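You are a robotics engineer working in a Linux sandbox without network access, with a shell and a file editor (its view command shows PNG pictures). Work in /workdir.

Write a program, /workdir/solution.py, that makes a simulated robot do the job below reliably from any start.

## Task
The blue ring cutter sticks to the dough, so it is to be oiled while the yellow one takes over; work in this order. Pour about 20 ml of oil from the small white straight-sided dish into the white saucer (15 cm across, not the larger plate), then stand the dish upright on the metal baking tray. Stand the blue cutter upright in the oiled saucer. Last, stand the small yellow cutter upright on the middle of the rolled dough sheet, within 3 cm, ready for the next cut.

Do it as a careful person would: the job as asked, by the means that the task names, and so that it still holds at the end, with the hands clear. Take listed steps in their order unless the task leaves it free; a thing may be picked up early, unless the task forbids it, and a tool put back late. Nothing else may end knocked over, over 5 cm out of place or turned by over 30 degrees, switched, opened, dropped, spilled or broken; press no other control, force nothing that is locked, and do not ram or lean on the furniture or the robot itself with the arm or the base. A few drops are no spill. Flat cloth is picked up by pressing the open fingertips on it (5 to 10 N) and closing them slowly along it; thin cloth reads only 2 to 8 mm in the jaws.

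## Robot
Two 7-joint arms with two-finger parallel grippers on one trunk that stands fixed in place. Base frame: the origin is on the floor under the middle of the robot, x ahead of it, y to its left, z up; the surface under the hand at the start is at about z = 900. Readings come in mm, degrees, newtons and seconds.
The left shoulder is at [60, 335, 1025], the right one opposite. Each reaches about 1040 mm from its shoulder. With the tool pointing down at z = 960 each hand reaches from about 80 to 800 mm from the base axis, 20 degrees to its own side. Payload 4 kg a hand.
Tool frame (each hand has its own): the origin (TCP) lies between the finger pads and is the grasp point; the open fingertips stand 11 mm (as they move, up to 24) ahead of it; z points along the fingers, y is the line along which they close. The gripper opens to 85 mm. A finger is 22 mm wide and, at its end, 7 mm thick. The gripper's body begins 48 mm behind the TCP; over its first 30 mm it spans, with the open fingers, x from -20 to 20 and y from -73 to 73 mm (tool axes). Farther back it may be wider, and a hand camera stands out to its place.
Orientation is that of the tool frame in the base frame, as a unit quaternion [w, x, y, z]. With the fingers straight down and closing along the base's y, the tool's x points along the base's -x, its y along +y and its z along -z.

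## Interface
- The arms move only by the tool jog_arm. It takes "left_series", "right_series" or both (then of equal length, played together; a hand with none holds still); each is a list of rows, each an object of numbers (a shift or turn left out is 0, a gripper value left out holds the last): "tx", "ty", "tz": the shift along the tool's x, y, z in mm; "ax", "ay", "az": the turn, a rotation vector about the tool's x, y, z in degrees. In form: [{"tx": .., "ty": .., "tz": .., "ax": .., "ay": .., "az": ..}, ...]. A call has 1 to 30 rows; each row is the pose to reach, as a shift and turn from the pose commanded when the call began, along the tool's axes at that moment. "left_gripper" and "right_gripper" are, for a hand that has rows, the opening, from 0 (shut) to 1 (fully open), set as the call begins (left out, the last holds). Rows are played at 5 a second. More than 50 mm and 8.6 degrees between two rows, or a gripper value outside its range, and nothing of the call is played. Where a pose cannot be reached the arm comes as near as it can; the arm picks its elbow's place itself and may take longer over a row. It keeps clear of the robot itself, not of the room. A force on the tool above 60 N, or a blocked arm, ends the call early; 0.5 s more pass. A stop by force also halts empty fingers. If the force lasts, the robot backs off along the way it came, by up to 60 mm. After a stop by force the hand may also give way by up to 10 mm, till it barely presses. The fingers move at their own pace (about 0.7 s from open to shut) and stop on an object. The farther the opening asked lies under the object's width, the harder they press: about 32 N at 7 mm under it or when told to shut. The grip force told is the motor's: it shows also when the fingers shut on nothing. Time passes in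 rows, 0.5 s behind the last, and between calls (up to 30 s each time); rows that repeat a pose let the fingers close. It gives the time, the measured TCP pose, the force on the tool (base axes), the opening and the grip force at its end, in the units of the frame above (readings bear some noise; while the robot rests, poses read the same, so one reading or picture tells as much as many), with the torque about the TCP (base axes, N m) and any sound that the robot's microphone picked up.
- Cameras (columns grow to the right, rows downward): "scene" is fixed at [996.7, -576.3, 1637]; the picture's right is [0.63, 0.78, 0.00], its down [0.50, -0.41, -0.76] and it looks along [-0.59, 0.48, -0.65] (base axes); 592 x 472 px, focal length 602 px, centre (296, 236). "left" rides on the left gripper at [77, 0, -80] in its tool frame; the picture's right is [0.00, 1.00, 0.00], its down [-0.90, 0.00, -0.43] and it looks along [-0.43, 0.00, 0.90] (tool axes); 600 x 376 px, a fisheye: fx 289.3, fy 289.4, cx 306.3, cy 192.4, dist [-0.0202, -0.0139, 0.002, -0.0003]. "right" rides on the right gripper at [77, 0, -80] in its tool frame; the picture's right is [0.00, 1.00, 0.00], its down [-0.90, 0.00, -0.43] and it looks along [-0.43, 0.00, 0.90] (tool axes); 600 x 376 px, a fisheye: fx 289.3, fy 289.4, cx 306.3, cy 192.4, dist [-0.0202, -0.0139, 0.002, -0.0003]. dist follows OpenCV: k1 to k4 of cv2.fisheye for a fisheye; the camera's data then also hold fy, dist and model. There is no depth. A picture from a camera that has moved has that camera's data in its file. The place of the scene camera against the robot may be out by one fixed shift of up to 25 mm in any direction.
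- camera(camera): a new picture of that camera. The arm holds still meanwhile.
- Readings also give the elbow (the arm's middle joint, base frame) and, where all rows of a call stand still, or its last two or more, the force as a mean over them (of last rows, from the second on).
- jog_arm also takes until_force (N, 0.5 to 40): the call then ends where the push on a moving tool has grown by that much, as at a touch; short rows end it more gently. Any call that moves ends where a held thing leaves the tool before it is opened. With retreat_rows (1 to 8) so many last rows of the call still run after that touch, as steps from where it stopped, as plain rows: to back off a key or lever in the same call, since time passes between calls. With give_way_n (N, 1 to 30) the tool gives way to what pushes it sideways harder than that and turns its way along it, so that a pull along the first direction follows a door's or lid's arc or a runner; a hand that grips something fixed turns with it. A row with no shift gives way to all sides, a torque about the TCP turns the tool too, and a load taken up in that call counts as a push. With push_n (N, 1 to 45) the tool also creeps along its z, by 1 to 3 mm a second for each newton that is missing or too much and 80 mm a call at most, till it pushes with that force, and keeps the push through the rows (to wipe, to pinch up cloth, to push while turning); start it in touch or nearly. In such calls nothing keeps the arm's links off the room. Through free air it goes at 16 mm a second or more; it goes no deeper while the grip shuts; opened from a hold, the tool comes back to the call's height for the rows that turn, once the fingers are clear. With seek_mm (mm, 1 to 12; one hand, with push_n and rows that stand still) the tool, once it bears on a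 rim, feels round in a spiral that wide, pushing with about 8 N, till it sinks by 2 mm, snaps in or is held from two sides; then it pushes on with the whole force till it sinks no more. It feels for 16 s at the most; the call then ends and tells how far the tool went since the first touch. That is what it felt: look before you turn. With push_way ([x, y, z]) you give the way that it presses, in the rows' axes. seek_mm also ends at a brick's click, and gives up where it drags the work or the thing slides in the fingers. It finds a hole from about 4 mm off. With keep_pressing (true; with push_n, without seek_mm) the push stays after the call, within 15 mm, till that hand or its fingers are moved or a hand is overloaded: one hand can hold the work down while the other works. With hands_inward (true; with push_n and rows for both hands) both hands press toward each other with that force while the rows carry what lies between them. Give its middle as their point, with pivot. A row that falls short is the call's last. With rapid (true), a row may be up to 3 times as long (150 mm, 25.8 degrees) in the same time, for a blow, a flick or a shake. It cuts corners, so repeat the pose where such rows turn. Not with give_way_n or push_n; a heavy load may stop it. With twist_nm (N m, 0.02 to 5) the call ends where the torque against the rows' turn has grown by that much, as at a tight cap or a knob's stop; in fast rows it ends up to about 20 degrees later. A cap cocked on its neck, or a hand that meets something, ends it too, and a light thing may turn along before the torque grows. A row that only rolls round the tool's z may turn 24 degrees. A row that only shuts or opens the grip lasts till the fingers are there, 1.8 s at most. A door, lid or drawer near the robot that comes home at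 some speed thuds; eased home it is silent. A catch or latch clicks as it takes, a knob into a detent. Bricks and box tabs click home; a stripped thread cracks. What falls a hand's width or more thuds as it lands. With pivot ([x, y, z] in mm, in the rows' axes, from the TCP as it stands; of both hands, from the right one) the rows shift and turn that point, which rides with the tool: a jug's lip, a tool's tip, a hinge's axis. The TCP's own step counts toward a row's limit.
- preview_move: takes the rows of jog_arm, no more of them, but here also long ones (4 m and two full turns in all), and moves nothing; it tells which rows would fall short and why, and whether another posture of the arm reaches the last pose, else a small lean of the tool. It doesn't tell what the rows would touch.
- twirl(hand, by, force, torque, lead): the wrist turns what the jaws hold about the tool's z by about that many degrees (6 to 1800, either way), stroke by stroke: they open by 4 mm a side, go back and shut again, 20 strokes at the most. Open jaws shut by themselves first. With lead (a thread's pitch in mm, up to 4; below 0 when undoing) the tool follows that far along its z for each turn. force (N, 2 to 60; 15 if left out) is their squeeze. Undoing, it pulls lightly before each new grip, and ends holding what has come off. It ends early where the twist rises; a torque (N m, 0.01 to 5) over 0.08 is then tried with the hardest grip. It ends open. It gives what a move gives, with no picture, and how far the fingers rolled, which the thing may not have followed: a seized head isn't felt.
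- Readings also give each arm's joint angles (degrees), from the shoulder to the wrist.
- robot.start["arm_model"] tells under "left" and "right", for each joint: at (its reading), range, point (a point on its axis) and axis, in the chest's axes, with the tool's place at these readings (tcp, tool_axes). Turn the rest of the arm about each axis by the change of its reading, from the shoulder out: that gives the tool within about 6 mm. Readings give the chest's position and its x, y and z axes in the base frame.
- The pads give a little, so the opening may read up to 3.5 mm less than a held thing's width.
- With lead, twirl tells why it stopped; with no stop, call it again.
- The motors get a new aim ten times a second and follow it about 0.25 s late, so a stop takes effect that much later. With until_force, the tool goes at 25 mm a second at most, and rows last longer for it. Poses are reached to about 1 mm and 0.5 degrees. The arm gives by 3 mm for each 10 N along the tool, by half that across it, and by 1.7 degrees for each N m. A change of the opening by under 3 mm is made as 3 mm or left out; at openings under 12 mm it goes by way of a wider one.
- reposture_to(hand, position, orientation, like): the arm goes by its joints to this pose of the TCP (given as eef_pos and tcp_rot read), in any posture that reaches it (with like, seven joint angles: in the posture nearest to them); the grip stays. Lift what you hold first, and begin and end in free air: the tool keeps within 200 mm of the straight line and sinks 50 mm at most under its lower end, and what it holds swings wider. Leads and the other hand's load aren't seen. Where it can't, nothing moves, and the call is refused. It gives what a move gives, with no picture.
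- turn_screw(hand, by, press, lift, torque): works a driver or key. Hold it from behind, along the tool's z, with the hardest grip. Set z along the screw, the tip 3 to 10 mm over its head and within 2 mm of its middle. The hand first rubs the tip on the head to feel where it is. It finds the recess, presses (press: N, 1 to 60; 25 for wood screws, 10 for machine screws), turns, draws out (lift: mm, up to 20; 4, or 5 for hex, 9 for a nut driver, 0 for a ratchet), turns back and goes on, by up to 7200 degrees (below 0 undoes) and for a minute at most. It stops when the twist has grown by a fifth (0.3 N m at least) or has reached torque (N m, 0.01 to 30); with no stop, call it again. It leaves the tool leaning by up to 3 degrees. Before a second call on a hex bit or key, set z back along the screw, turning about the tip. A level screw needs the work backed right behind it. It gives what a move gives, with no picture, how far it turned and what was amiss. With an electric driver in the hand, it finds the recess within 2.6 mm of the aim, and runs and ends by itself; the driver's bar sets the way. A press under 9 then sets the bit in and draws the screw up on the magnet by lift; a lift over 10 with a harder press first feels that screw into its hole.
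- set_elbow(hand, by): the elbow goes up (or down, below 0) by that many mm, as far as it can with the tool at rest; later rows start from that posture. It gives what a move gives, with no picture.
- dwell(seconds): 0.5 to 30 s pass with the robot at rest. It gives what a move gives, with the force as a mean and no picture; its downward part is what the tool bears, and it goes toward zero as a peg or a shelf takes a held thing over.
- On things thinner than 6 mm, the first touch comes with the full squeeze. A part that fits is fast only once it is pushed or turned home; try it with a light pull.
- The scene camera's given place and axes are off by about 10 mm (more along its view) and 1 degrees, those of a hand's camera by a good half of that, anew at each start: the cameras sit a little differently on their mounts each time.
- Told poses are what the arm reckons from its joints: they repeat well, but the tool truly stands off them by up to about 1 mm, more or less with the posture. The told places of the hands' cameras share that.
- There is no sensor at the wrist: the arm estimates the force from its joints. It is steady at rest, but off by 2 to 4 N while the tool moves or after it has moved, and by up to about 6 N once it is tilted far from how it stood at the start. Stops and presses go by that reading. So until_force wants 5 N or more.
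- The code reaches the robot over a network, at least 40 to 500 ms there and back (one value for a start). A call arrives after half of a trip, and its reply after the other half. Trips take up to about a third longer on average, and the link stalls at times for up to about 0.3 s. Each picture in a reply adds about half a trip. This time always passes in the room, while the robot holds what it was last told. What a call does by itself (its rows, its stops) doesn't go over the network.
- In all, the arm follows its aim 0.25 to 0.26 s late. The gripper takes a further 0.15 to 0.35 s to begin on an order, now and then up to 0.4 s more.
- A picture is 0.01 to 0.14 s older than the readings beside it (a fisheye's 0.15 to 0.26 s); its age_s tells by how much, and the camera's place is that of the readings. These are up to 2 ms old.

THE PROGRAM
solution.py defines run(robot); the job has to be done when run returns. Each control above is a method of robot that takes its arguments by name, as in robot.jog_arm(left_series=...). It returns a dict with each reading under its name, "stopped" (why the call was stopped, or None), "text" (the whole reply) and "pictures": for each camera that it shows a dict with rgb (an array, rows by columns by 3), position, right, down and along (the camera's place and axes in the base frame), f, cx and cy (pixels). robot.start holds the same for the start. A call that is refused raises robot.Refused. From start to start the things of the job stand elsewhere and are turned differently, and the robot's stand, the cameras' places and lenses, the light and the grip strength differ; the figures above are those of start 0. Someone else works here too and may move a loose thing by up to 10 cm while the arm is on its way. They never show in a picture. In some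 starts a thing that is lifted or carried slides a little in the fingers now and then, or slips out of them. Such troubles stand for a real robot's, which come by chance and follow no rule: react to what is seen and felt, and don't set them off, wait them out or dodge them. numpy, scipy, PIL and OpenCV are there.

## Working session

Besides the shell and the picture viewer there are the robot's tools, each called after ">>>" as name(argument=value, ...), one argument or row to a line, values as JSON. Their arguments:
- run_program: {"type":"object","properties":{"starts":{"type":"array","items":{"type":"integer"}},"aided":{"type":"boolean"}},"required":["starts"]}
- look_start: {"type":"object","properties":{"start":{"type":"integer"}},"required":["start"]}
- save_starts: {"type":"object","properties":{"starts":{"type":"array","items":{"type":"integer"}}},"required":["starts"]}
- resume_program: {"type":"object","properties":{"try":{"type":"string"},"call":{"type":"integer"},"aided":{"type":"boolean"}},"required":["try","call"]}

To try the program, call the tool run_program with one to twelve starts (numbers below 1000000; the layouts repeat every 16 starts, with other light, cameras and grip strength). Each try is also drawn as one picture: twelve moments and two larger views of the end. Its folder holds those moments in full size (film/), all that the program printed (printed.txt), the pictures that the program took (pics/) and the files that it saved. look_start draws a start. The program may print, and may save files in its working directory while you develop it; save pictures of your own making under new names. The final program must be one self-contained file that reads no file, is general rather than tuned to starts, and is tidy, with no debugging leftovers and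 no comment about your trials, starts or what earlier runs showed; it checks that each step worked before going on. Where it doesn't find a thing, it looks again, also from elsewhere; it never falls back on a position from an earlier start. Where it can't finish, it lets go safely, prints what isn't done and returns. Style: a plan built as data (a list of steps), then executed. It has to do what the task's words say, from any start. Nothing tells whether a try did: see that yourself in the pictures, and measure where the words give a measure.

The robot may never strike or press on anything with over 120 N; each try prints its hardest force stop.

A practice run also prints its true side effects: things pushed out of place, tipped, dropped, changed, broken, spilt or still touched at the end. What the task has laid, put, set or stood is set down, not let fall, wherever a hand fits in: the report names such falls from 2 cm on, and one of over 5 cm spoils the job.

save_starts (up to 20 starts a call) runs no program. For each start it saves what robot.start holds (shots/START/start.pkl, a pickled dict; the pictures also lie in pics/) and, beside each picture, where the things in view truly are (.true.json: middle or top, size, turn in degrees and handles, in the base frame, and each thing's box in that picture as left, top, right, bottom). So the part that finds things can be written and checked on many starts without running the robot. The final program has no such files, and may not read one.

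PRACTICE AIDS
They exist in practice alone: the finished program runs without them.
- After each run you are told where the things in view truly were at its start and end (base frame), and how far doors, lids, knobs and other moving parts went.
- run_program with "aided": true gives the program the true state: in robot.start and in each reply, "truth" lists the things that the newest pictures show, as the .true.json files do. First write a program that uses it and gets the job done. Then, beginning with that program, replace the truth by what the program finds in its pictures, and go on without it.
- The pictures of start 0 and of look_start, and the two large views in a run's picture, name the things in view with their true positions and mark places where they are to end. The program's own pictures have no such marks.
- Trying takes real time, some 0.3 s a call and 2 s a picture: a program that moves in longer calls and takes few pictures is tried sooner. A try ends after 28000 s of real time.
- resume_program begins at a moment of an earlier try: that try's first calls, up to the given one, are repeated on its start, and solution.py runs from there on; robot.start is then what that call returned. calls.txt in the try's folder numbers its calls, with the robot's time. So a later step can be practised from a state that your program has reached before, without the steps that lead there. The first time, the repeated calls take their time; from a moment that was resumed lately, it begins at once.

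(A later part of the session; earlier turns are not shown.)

```bash
cd /workdir; cat src/c_arm.py
```

```text
# ---------------------------------------------------------------------------------- arms

CLEAR = TABLE + 100.0               # an empty hand at this height passes over everything
CARRY = TABLE + 40.0                # height of a carried thing's foot
CAMERA = np.array([77.0, 0.0, 80.0])
SIGHT = turn(y=17.5) @ -UP          # from the camera, past the fingertips
FREE, LOADED, GENTLE = (40, 8), (18, 5), (6, 2)     # paces, in mm and degrees a row


def gripper_bodies(opening):
    """Convex pieces that cover the gripper, in the hand's frame."""
    half, tip = opening / 2, -24 + 13 * (opening / 85) ** 2
    finger = [(11.5, half - 0.5, half + 8.5, tip), (12.5, half - 0.5, half + 17, tip + 38)]
    knuckle = [(19, half, half + 20, tip + 33), (20, 0, half + 48, tip + 62), (20, 0, 75, 70)]
    return [[(x, side * y, z) for depth, inner, outer, z in piece
             for x in (-depth, depth) for y in (inner, outer)]
            for piece in (finger, knuckle) for side in (-1, 1)]


class Arm:
    """One arm, with its camera and what it holds."""

    UPPER, FORE, HAND = 421.0, 314.0, 309.5

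    def __init__(self, robot, side):
        self.robot, self.side = robot, side
        self.mirror = 1 if side == "right" else -1
        self.shoulder = np.array([60.0, -332.0 * self.mirror, 1025.0])
        self.mount = None           # the camera's error on its mount, once measured
        self.load = None            # the thing held
        self.grip = Pose()          # the hand in the frame of the thing held
        self.read(robot.start)

    def read(self, reply):
        w, x, y, z = reply[f"{self.side}_tcp_rot"]
        self.hand = Pose(reply[f"{self.side}_eef_pos"], Rotation.from_quat([x, y, z, w]).as_matrix() @ FLIP)
        self.opening = reply[f"{self.side}_opening"]
        self.joints = np.array(reply[f"{self.side}_joint angles"], float)

    @property
    def pose(self):
        """The pose of the load, or of the hand when it is empty."""
        return self.hand @ self.grip.inverse()

    def bearing(self, p):
        return float(np.degrees(np.arctan2(p[1] - self.shoulder[1], p[0] - self.shoulder[0])))

    def posture(self, hand):
        """Rough joint angles that reach a pose with the elbow up, or None."""
        wrist = hand.place(self.HAND * UP)
        span = np.linalg.norm(wrist - self.shoulder)
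        bend = (span ** 2 - self.UPPER ** 2 - self.FORE ** 2) / (2 * self.UPPER * self.FORE)
        if abs(bend) >= 1:
            return None
        along = (wrist - self.shoulder) / span
        rise = np.arccos((span ** 2 + self.UPPER ** 2 - self.FORE ** 2) / (2 * span * self.UPPER))
        upper = along * np.cos(rise) + unit(UP - along * along[2]) * np.sin(rise)
        fore = unit(along * span - upper * self.UPPER) @ hand.R
        angles = np.degrees([np.arccos(along[2]) - rise, 0, np.arccos(bend), 0, np.arccos(-fore[2]),
                             self.mirror * np.arctan2(-fore[1], fore[0])])
        return np.r_[self.mirror * self.bearing(wrist), angles]

    def ease(self, hand):
        """By how many degrees the joints stay within their comfortable ranges at a pose."""
        q = self.posture(hand)
        if q is None:
            return -90.0
        return min(q[1] + 20, q[3] - 15, 135 - q[3], q[5] - 10, 117 - q[5], 175 - abs(q[6]))

    def follow(self, poses, opening=None, guard=None):
        """Take the load, or the empty hand, through some poses. True if the guard felt a touch."""
        rows = []
        for pose in [*poses, poses[-1], poses[-1]]:
            step = self.hand.inverse() @ pose @ self.grip
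            values = np.r_[FLIP @ step.p, FLIP @ turn_vector(step.R)]
            rows.append(dict(zip(("tx", "ty", "tz", "ax", "ay", "az"), values.tolist())))
        order = {f"{self.side}_series": rows}
        if opening is not None:
            order[f"{self.side}_gripper"] = opening / 85
        if guard is not None:
            order["until_force"] = guard
        reply = self.robot.jog_arm(**order)
        self.read(reply)
        stopped = reply["stopped"] or ""
        if self.load and ("left the tool" in stopped or self.opening < HOLDS[self.load].width / 2):
            lost, self.load, self.grip = self.load, None, Pose()
            raise Trouble(f"the {lost.name} slipped out of the fingers")
        if guard is not None and "as much as was asked" in stopped:
            return True
        distance, angle = self.pose.gap_to(poses[-1])
        if stopped or distance > 6 or angle > 3:
            raise Trouble(f"the {self.side} arm did not arrive: {stopped or 'out of reach'}")
        return False

    def move(self, goal, pace, opening=None, guard=None):
        """Go straight to a pose, starting and ending softly and never winding the wrist up."""
        start = self.pose
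        wound = self.bearing(start.p) + self.mirror * self.joints[6]
        yaws = np.array([wound + wrap(start.yaw - wound) - self.bearing(start.p),
                         wrap(goal.yaw - self.bearing(goal.p))])
        tilts = [turn_vector(turn(z=-pose.yaw) @ pose.R) for pose in (start, goal)]

        def between(share):
            p = start.p + share * (goal.p - start.p)
            yaw = self.bearing(p) + yaws[0] + share * (yaws[1] - yaws[0])
            return Pose(p, turn(z=yaw) @ turn(*(tilts[0] + share * (tilts[1] - tilts[0]))))

        shares = np.linspace(0, 1, 21)
        gaps = np.array([between(a).gap_to(between(b)) for a, b in zip(shares, shares[1:])])
        count = max(1, int(np.ceil((gaps * 20 / pace).max())))
        legs = int(np.ceil(count / 25))
        speeds = np.r_[0.25, 0.75, np.ones(int(np.ceil(count / legs)) - 1), 0.6, 0.2]
        for leg in range(legs):
            poses = [between((leg + share) / legs) for share in np.cumsum(speeds) / speeds.sum()]
            if self.follow(poses, opening, guard):
                return True
        return False

    def set_fingers(self, opening):
        self.follow([self.pose] * 5, opening)

    def travel(self, goal, opening=85):
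        """Take the empty hand to a pose over the things, rising first if it is among them."""
        if self.hand.p[2] < CLEAR - 5:
            self.move(self.hand.at_height(CLEAR), LOADED)
        try:
            self.move(goal, FREE, opening)
            twisted = abs(self.joints[2]) > 80 or abs(self.joints[0] - self.posture(goal)[0]) > 80
        except Trouble:
            twisted = True
        if twisted:
            self.untwist(goal.at_height(max(goal.p[2], CLEAR + 70)))
            self.move(goal, FREE, opening)

    def untwist(self, goal):
        """Go to a pose in free air by the joints, ending with the elbow up."""
        like = self.posture(goal)
        if like is None:
            raise Trouble(f"the {self.side} arm cannot reach that far")
        self.move(self.hand.at_height(max(self.hand.p[2], goal.p[2])), FREE)
        x, y, z, w = Rotation.from_matrix(goal.R @ FLIP).as_quat().tolist()
        self.read(self.robot.reposture_to(hand=self.side, position=goal.p.tolist(),
                                          orientation=[w, x, y, z], like=like.tolist()))

    def park(self):
        spot = np.array([400.0, -600.0 * self.mirror, TABLE + 290])
        if np.linalg.norm(self.hand.p - spot) > 10:
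            self.travel(aimed(spot, self.bearing(spot) + 90 * self.mirror))

    def look(self):
        """A picture from the hand's camera, without the gripper."""
        view = View(self.robot.camera(camera=self.side)["pictures"][self.side])
        if self.mount is not None:
            view = view.remounted(self.mount)
        return view.hiding(*map(self.hand.place, gripper_bodies(self.opening)))

    def viewpoints(self, target, distance):
        """Comfortable poses from which the camera has a place in the middle of its picture."""
        poses = []
        for yaw, lean, roll in itertools.product(range(-140, 141, 20), (-10, 5, 20, 35, 50), (-20, 0, 20)):
            R = aimed(target, self.bearing(target) + yaw, lean, roll).R
            hand = Pose(target - R @ (CAMERA + distance * SIGHT), R)
            if hand.p[2] >= CLEAR - 4 and self.ease(hand) > 12:
                poses.append(hand)
        return poses

    def face(self, target, distance):
        """Bring the camera over a place, as squarely as is comfortable, and take a picture."""
        def cost(hand):
            slant = np.degrees(np.arccos(-(hand.R @ SIGHT)[2]))
            return slant + 0.08 * self.hand.gap_to(hand)[1] - min(self.ease(hand), 25)

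        poses = self.viewpoints(target, distance)
        if not poses:
            raise Trouble(f"the {self.side} camera cannot get a view")
        self.travel(min(poses, key=cost))
        return self.look()
```

```bash
cd /workdir; cat src/d_job.py
```

```text
# ------------------------------------------------------------------------------ planning

@dataclass(frozen=True)
class Hold:
    """How a thing is taken."""
    point: tuple            # the grasp point, in the thing's frame
    roll: float
    leans: tuple
    opening: float          # of the fingers as they come and go
    width: float            # what the fingers read when they hold it

    def grip(self, lean):
        return aimed(self.point, 0, lean, self.roll)


HOLDS = {
    DISH: Hold((0, 42, 43.5), -3.7, (0, 15, 30), 27, 6.5),
    BLUE: Hold((0, 0, 29), 0, (-15, 0, 10, 20, 30, 40), 83, 59),
    YELLOW: Hold((0, 0, 30), 0, (-15, 0, 10, 20, 30, 40), 70, 45),
}


def pouring(saucer, yaw, tilt):
    """The dish's pose with its lip over the saucer's middle and its foot clear of the saucer."""
    R = turn(z=yaw) @ turn(x=tilt)
    lowest = CARRY - 14 * min(tilt / 40, 1)
    return Pose([*saucer[:2], lowest + DISH_LIP[2] * np.cos(np.radians(min(tilt, 85)))] - R @ DISH_LIP, R)


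def best_yaw(arm, grip, poses_at, bonus=lambda yaw: 0.0):
    """The yaw at which an arm is most at ease in all of some poses of its load, with its merit."""
    bearing = arm.bearing(poses_at(0)[0].p)

    def merit(yaw):
        return min(25, *(arm.ease(pose @ grip) for pose in poses_at(yaw))) + bonus(yaw)

    return max((merit(bearing + turned), bearing + turned) for turned in range(-150, 151, 10))


def distance_to_line(point, a, b):
    a, b, point = a[:2], b[:2], point[:2]
    share = np.clip((point - a) @ (b - a) / max((b - a) @ (b - a), 1e-9), 0, 1)
    return apart(point, a + share * (b - a))


def detour(start, end, obstacles):
    """The places to pass, none or one, on a short way round some (middle, radius) obstacles."""
    def cost(vias):
        legs = list(zip([start, *vias], [*vias, end]))
        intrusion = sum(max(0, min(radius, apart(middle, start), apart(middle, end))
                            - min(distance_to_line(middle, a, b) for a, b in legs))
                        for middle, radius in obstacles)
        return sum(apart(a, b) for a, b in legs) + 30 * len(vias) + 12 * intrusion

    aside = unit(np.cross(UP, end - start))
    vias = [start + share * (end - start) + offset * aside
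            for share in (0.1, 0.3, 0.5, 0.7, 0.9) for offset in range(-150, 151, 25)]
    return min([[]] + [[via] for via in vias if via[0] > min(start[0], end[0]) - 10], key=cost)


# ----------------------------------------------------------------------------------- job

class Job:
    """What is known of the room, and the actions and checks that the plan is made of."""

    def __init__(self, robot):
        self.robot = robot
        self.arms = [Arm(robot, "left"), Arm(robot, "right")]
        self.where = {}                 # the last known pose of each thing
        self.scene_mount = None         # the scene camera's error, once measured
        self.taken_from = None          # where the thing in hand stood
        self.oil_at_first = None
        self.oil_poured = 0.0

    # finding things

    def level_under(self, p):
        """The height at which a thing at this place would stand."""
        if SAUCER in self.where and apart(p, self.where[SAUCER].p) < 45:
            return TABLE + SAUCER_FLOOR
        if TRAY in self.where and (np.abs(self.where[TRAY].local(p)[:2]) < TRAY_HALF - 30).all():
            return TABLE + TRAY.top
        if DOUGH in self.where and apart(p, self.where[DOUGH].p) < 120:
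            return TABLE + DOUGH.top
        return TABLE

    def find(self, view, thing, near, reach, spread=(12, 12, 4, 2, 2)):
        if thing is TRAY:
            return find_tray(view, near, reach)
        if thing is DOUGH:
            return find_dough(view, near, reach)
        return find_round(view, thing, near, reach, TABLE if thing is SAUCER else self.level_under(near), spread)

    def survey(self):
        """Take from the scene camera the places of things that are new or have clearly moved."""
        view = View(self.robot.camera(camera="scene")["pictures"]["scene"])
        rough = self.scene_mount is None
        view = view if rough else view.remounted(self.scene_mount)
        for thing in (SAUCER, TRAY, DOUGH, DISH, BLUE, YELLOW):
            known = self.where.get(thing)
            if any(arm.load is thing for arm in self.arms) or (thing is DOUGH and known):
                continue
            near, reach = WORKSPACE if known is None else (known.p, 170)
            found = self.find(view, thing, near, reach, (30, 30, 30 if rough else 6, 0, 0))
            if found and (known is None or apart(found.pose.p, known.p) > 30):
                self.where[thing] = found.pose
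        return view

    def sight(self, view, thing, reach=130):
        """Look for a thing where it was last. Gives how far off it is, or None if it is not seen."""
        known = self.where[thing].p
        found = self.find(view, thing, known, reach)
        if found is None:
            return None
        self.where[thing] = found.pose
        return apart(found.pose.p, known)

    def nearest_arm(self, p):
        return min(self.arms, key=lambda arm: apart(arm.shoulder, p))

    def engage(self, arm):
        """Get the other arm out of the way."""
        for other in self.arms:
            if other is not arm:
                other.park()

    def search(self, thing):
        """Find a thing that is not where it was: by the scene camera, then from above."""
        last = self.where.pop(thing, None)
        for arm in self.arms:
            arm.park()
        self.survey()
        spots = [known.p for known in (self.where.get(thing), last) if known]
        spots += [np.array([x, y, TABLE]) for y in (-100, 250, -450) for x in (420, 700)]
        for spot in spots:
            arm = self.nearest_arm(spot)
            self.engage(arm)
            found = self.find(arm.face(spot, 300), thing, spot, 300, (15, 15, 7, 2, 2))
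            if found:
                self.where[thing] = found.pose
                return
        self.where.pop(thing, None)
        raise Trouble(f"the {thing.name} is nowhere to be seen")

    def known(self, thing):
        if thing not in self.where:
            self.search(thing)
        return self.where[thing]

    def inspect(self, thing, arm=None):
        """Measure a thing's pose with a hand camera from right above it."""
        for _ in range(3):
            spot = self.known(thing).p
            arm = arm or self.nearest_arm(spot)
            self.ready(arm)
            moved = self.sight(arm.face(spot + 15 * UP, 200 if isinstance(thing, Round) else 320), thing)
            if moved is None:
                self.search(thing)
            elif moved < 40:
                return self.where[thing]
        raise Trouble(f"the {thing.name} cannot be seen clearly")

    def ready(self, arm):
        """Make an arm the working one, measuring its camera's mount the first time."""
        self.engage(arm)
        for _ in range(3):
            if arm.mount is not None:
                return
            self.calibrate(arm)
        if arm.mount is None:
            raise Trouble(f"the {arm.side} camera's pictures of the saucer do not agree")

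    def calibrate(self, arm):
        """Fit the hand camera's mount to the saucer's rim as seen from several sides."""
        spot = self.known(SAUCER).p
        self.engage(arm)
        found = self.find(arm.face(spot, 260), SAUCER, spot, 160, (20, 20, 8, 0, 0))
        if found is None or abs(found.pose.p[2] - TABLE) > 25:
            return self.search(SAUCER)
        guess = found.pose.at_height(TABLE)
        target = guess.p + SAUCER.height * UP
        options = arm.viewpoints(target, 185) + arm.viewpoints(target, 215)
        chosen = [arm.hand]
        for _ in range(3):
            chosen.append(max(options, key=lambda a: min(a.gap_to(b)[1] for b in chosen) - 0.4 * a.tilt
                              + min(arm.ease(a), 25)))
        views = []
        for hand in sorted(chosen, key=lambda a: wrap(a.yaw - arm.bearing(a.p)) * -arm.mirror * np.sign(arm.joints[6])):
            arm.travel(hand)
            views.append(arm.look())
        joint = fit(views, SAUCER, guess, (15, 15, 0, 0, 0), (14, 7, 4, 2, 2), (5, 5, 7, 0.6, 0.6, 0.6))
        self.where[SAUCER] = joint.pose
        if joint.support > 0.75:
            arm.mount = joint.mount

    def align_scene_camera(self):
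        """Shift the scene camera so that it sees the saucer where a hand camera did."""
        for arm in self.arms:
            arm.park()
        view = View(self.robot.camera(camera="scene")["pictures"]["scene"])
        saucer = self.where[SAUCER].p
        found = self.find(view, SAUCER, saucer, 130, (30, 30, 30, 0, 0))
        if found:
            self.scene_mount = np.r_[(saucer - found.pose.p) @ view.pose.R, 0, 0, 0]
            self.where = {SAUCER: self.where[SAUCER]}
        self.survey()

    # choosing arm and grip

    def neighbours(self, *but):
        return [(thing, pose.p) for thing, pose in self.where.items()
                if isinstance(thing, Round) and thing not in but]

    def crowding(self, thing, hand):
        """How far the open fingers at a pose come too near to other things."""
        half = HOLDS[thing].opening / 2 + 6
        tips = hand.place([(0, side * half, -15) for side in (-1, 1)])
        return sum(max(0, other.radius + 32 - apart(tip, p))
                   for other, p in self.neighbours(thing) for tip in tips
                   if p[2] + other.height + 8 > tip[2] and other is not SAUCER or 40 < apart(tip, p) and other is SAUCER and tip[2] < p[2] + other.height + 8)

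    def standing_yaw(self, arm, thing, grip, p):
        """The best yaw for taking or leaving a thing at a place, with its merit."""
        def poses_at(yaw):
            return [aimed(p, yaw), aimed(p + 65 * UP, yaw)]

        def bonus(yaw):
            return -0.5 * self.crowding(thing, aimed(p, yaw) @ grip) - 0.02 * abs(wrap(yaw - arm.pose.yaw))

        return best_yaw(arm, grip, poses_at, bonus)

    def pouring_yaw(self, arm, grip):
        saucer = self.known(SAUCER).p
        return best_yaw(arm, grip, lambda yaw: [pouring(saucer, yaw, tilt) for tilt in (0, 30, 55, 80)],
                        lambda yaw: -0.02 * abs(wrap(yaw - arm.pose.yaw)))

    def berth(self, arm, thing, grip, base):
        """The best pose in which to leave a thing on its base, with its merit."""
        middle = self.known(base)
        spots = [middle.p]
        if base is TRAY:
            spots = [middle.place([x, y, 0]) for x in range(-110, 111, 55) for y in (-45, 0, 45)]
        options = []
        for spot in spots:
            p = np.array([*spot[:2], self.level_under(spot)])
            merit, yaw = self.standing_yaw(arm, thing, grip, p)
            options.append((merit - 0.04 * apart(spot, middle.p), aimed(p, yaw)))
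        return max(options, key=lambda option: option[0])

    def choose(self, thing, base, pour):
        """The arm, grip and yaw with which a thing is best taken for all that is to follow."""
        options = []
        for arm, lean in itertools.product(self.arms, HOLDS[thing].leans):
            grip = HOLDS[thing].grip(lean)
            merit, yaw = self.standing_yaw(arm, thing, grip, self.known(thing).p)
            merit = min(merit, self.berth(arm, thing, grip, base)[0])
            if pour:
                merit = min(merit, self.pouring_yaw(arm, grip)[0])
            liking = merit - (0.5 if thing is DISH else 0.12) * abs(lean) + 3 * (arm.mount is not None)
            options.append((liking, merit, arm, grip, yaw))
        _, merit, arm, grip, yaw = max(options, key=lambda option: option[0])
        if merit < -5:
            raise Trouble(f"no arm reaches both the {thing.name} and the {base.name}")
        return arm, grip, yaw

    # handling things

    def holder(self, thing):
        return next((arm for arm in self.arms if arm.load is thing), None)

    def take(self, thing, base, pour=False):
        """Pick a thing up, unless it is in hand, and give the arm that holds it."""
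        if self.holder(thing):
            return self.holder(thing)
        hold = HOLDS[thing]
        self.survey()
        for _ in range(5):
            arm, grip, yaw = self.choose(thing, base, pour)
            self.ready(arm)
            arm.travel((aimed(self.known(thing).p, yaw) @ grip).at_height(CLEAR + 5), hold.opening)
            moved = self.sight(arm.look(), thing)
            if moved is None:
                self.search(thing)
            elif moved < 25:
                break
        else:
            raise Trouble(f"the {thing.name} cannot be seen clearly")

        seen = self.where[thing].p
        level = self.level_under(seen)
        stand = aimed([*seen[:2], level if abs(seen[2] - level) < 5 else seen[2]], yaw)
        arm.move((stand @ grip).at_height(arm.hand.p[2]), LOADED)
        if arm.move(stand @ grip, GENTLE, guard=9):
            raise Trouble(f"the fingers met something on their way to the {thing.name}")
        if self.sight(arm.look(), thing, 20) is None or apart(self.where[thing].p, stand.p) > 6:
            raise Trouble(f"the {thing.name} is not between the fingers")
        arm.set_fingers(0)
        if abs(arm.opening - hold.width) > 5:
            arm.set_fingers(hold.opening)
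            raise Trouble(f"the fingers did not close on the {thing.name}")
        arm.load, arm.grip, self.taken_from = thing, stand.inverse() @ arm.hand, stand
        self.check_grip(arm)
        arm.move(stand.at_height(CARRY), GENTLE)
        self.check_grip(arm)
        return arm

    def check_grip(self, arm):
        """Measure how the load sits in the fingers. Gives the picture."""
        view = arm.look()
        found = fit([view], arm.load, arm.pose, (5, 3, 5, 3, 6), (8, 4, 2.5, 2))
        if found.support > 0.5:
            distance, angle = arm.pose.gap_to(found.pose)
            if distance > 2.5 or angle > 3 or arm.load is DISH:
                arm.grip = found.pose.inverse() @ arm.hand
        self.where[arm.load] = arm.pose
        return view

    def carry(self, arm, goal):
        """Carry the load to a pose, low over the table and round the other things."""
        start = arm.pose.at_height(goal.p[2])
        obstacles = [(p, other.radius + arm.load.radius + 20) for other, p in self.neighbours(arm.load)]
        for via in detour(start.p, goal.p, obstacles):
            turned = np.mean([wrap(pose.yaw - arm.bearing(pose.p)) for pose in (start, goal)])
            passing = aimed(via, arm.bearing(via) + turned)
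            if arm.ease(passing @ arm.grip) > 5:
                arm.move(passing, LOADED)
        arm.move(goal, LOADED)

    def bring_over(self, arm, base, aim):
        """Carry the load to the pose that aim gives, again if its base is then seen elsewhere."""
        for _ in range(4):
            merit, goal = aim()
            if merit < -5:
                raise Trouble(f"the {base.name} is out of the {arm.side} arm's reach")
            self.carry(arm, goal.at_height(CARRY))
            view = self.check_grip(arm).hiding(arm.pose.place(circles(arm.load.outline, 24)))
            if base is DOUGH:
                return goal
            moved = self.sight(view, base)
            if moved is None:
                self.survey()
            elif moved < (25 if base is TRAY else 3):
                return goal
        raise Trouble(f"the {base.name} cannot be seen under the {arm.load.name}")

    def set_down(self, arm, stand, press=4.0):
        """Lower the load till it stands, let go and rise. press is how much lower it may go."""
        thing = arm.load
        arm.move(stand.at_height(stand.p[2] + 14), GENTLE)
        self.check_grip(arm)
        arm.move(stand.at_height(stand.p[2] + 5), GENTLE)
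        arm.move(stand.at_height(stand.p[2] - press), (0.8, 1), guard=5)
        self.where[thing] = stand
        arm.load, arm.grip = None, Pose()
        arm.set_fingers(HOLDS[thing].opening)
        arm.move(arm.hand.at_height(CLEAR + 5), LOADED)

    def recover(self):
        """After trouble: put down what is held where it was taken, and get the hands clear."""
        for arm in self.arms:
            if arm.load:
                arm.move(aimed(arm.pose.p, arm.pose.yaw).at_height(max(CARRY, arm.pose.p[2])), GENTLE)
                self.carry(arm, self.taken_from.at_height(CARRY))
                self.set_down(arm, self.taken_from)
            if arm.hand.p[2] < CLEAR - 5:
                arm.move(arm.hand.at_height(CLEAR + 5), LOADED)

    # the plan's actions and their checks

    def look_round(self):
        for arm in self.arms:
            arm.park()
        self.survey()
        self.ready(self.choose(DISH, TRAY, pour=True)[0])
        self.align_scene_camera()

    def tilt_dish(self, arm, yaw, tilt, rate, settle):
        """Turn the dish about its lip at so many degrees a row, let the oil settle, and gauge it."""
        start = arm.pose.tilt
        tilts = np.linspace(start, tilt, int(np.ceil(abs(tilt - start) / rate)) + 1)[1:]
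        poses = [pouring(self.where[SAUCER].p, yaw, a) for a in tilts]
        for k in range(0, len(poses), 28):
            arm.follow(poses[k:k + 28])
        self.robot.dwell(seconds=settle)
        return gauge_oil(self.check_grip(arm), arm.pose)

    def pour(self, amount):
        arm = self.take(DISH, TRAY, pour=True)

        def aim():
            merit, yaw = self.pouring_yaw(arm, arm.grip)
            return merit, pouring(self.where[SAUCER].p, yaw, 0)

        yaw = self.bring_over(arm, SAUCER, aim).yaw
        readings, tilt = [], 18
        while tilt < 60 and (not readings or oil_kept(tilt) > 1.25 * np.median(readings)):
            reading = self.tilt_dish(arm, yaw, tilt, 2.5, 1.5)
            readings += [] if reading is None else [reading]
            tilt += 4
        if not readings:
            raise Trouble("the oil in the dish cannot be seen")
        if self.oil_at_first is None:
            self.oil_at_first = float(np.median(readings))
        rest = max(self.oil_at_first - amount, 0.3)
        last = brentq(lambda a: oil_kept(a) - rest, 1, 95)
        for tilt in (last - 8, last - 3, last):
            self.tilt_dish(arm, yaw, tilt, 0.8, 2.5)
        readings = [self.tilt_dish(arm, yaw, last - back, 2.5, 1.5) for back in (12, 20, 28)]
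        self.oil_poured = self.oil_at_first - float(np.median([r or 0.0 for r in readings]))
        self.tilt_dish(arm, yaw, 0, 3, 1)

    def poured(self, amount):
        print(f"{self.oil_poured:.1f} ml of {self.oil_at_first:.1f} ml poured")
        return self.oil_poured > 0.85 * amount

    def stand(self, thing, base):
        if base is DOUGH and not self.holder(thing):
            self.inspect(DOUGH)
        arm = self.take(thing, base)
        goal = self.bring_over(arm, base, lambda: self.berth(arm, thing, arm.grip, base))
        self.set_down(arm, goal, press=1.0 if base is DOUGH else 5.0)

    def stands(self, thing, base):
        arm = min(self.arms, key=lambda arm: apart(arm.hand.p, self.where[thing].p))
        below = self.inspect(base, arm)
        pose = self.inspect(thing, arm)
        offset = below.local(pose.p)[:2]
        print(f"the {thing.name} stands {np.hypot(*offset):.0f} mm from the {base.name}'s middle,"
              f" tilted by {pose.tilt:.0f} degrees")
        if base is TRAY:
            return pose.tilt < 6 and (np.abs(offset) < TRAY_HALF - thing.radius - 15).all()
        return pose.tilt < 8 and np.hypot(*offset) < 12


@dataclass(frozen=True)
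class Step:
    text: str
    action: callable
    check: callable = None
    arguments: tuple = ()


PLAN = [
    Step("find the things", Job.look_round),
    Step("pour 20 ml of oil into the saucer", Job.pour, Job.poured, (20.0,)),
    Step("stand the dish on the baking tray", Job.stand, Job.stands, (DISH, TRAY)),
    Step("stand the blue cutter in the saucer", Job.stand, Job.stands, (BLUE, SAUCER)),
    Step("stand the yellow cutter on the middle of the dough", Job.stand, Job.stands, (YELLOW, DOUGH)),
]
ATTEMPTS = 5


def attempt(robot, action, *arguments):
    """Run an action; on trouble say what it was and give None."""
    try:
        result = action(*arguments)
        return True if result is None else result
    except (Trouble, robot.Refused) as trouble:
        print(trouble)
        return None


def perform(job, step):
    """Do a step till its check passes. False if it never does."""
    for _ in range(ATTEMPTS):
        if attempt(job.robot, step.action, job, *step.arguments) and (
                step.check is None or attempt(job.robot, step.check, job, *step.arguments)):
            return True
        attempt(job.robot, job.recover)
    return False


def run(robot):
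    job = Job(robot)
    remaining = list(PLAN)
    while remaining and perform(job, remaining[0]):
        remaining.pop(0)
    for arm in job.arms:
        attempt(robot, arm.park)
    for step in remaining:
        print("not done:", step.text)
```

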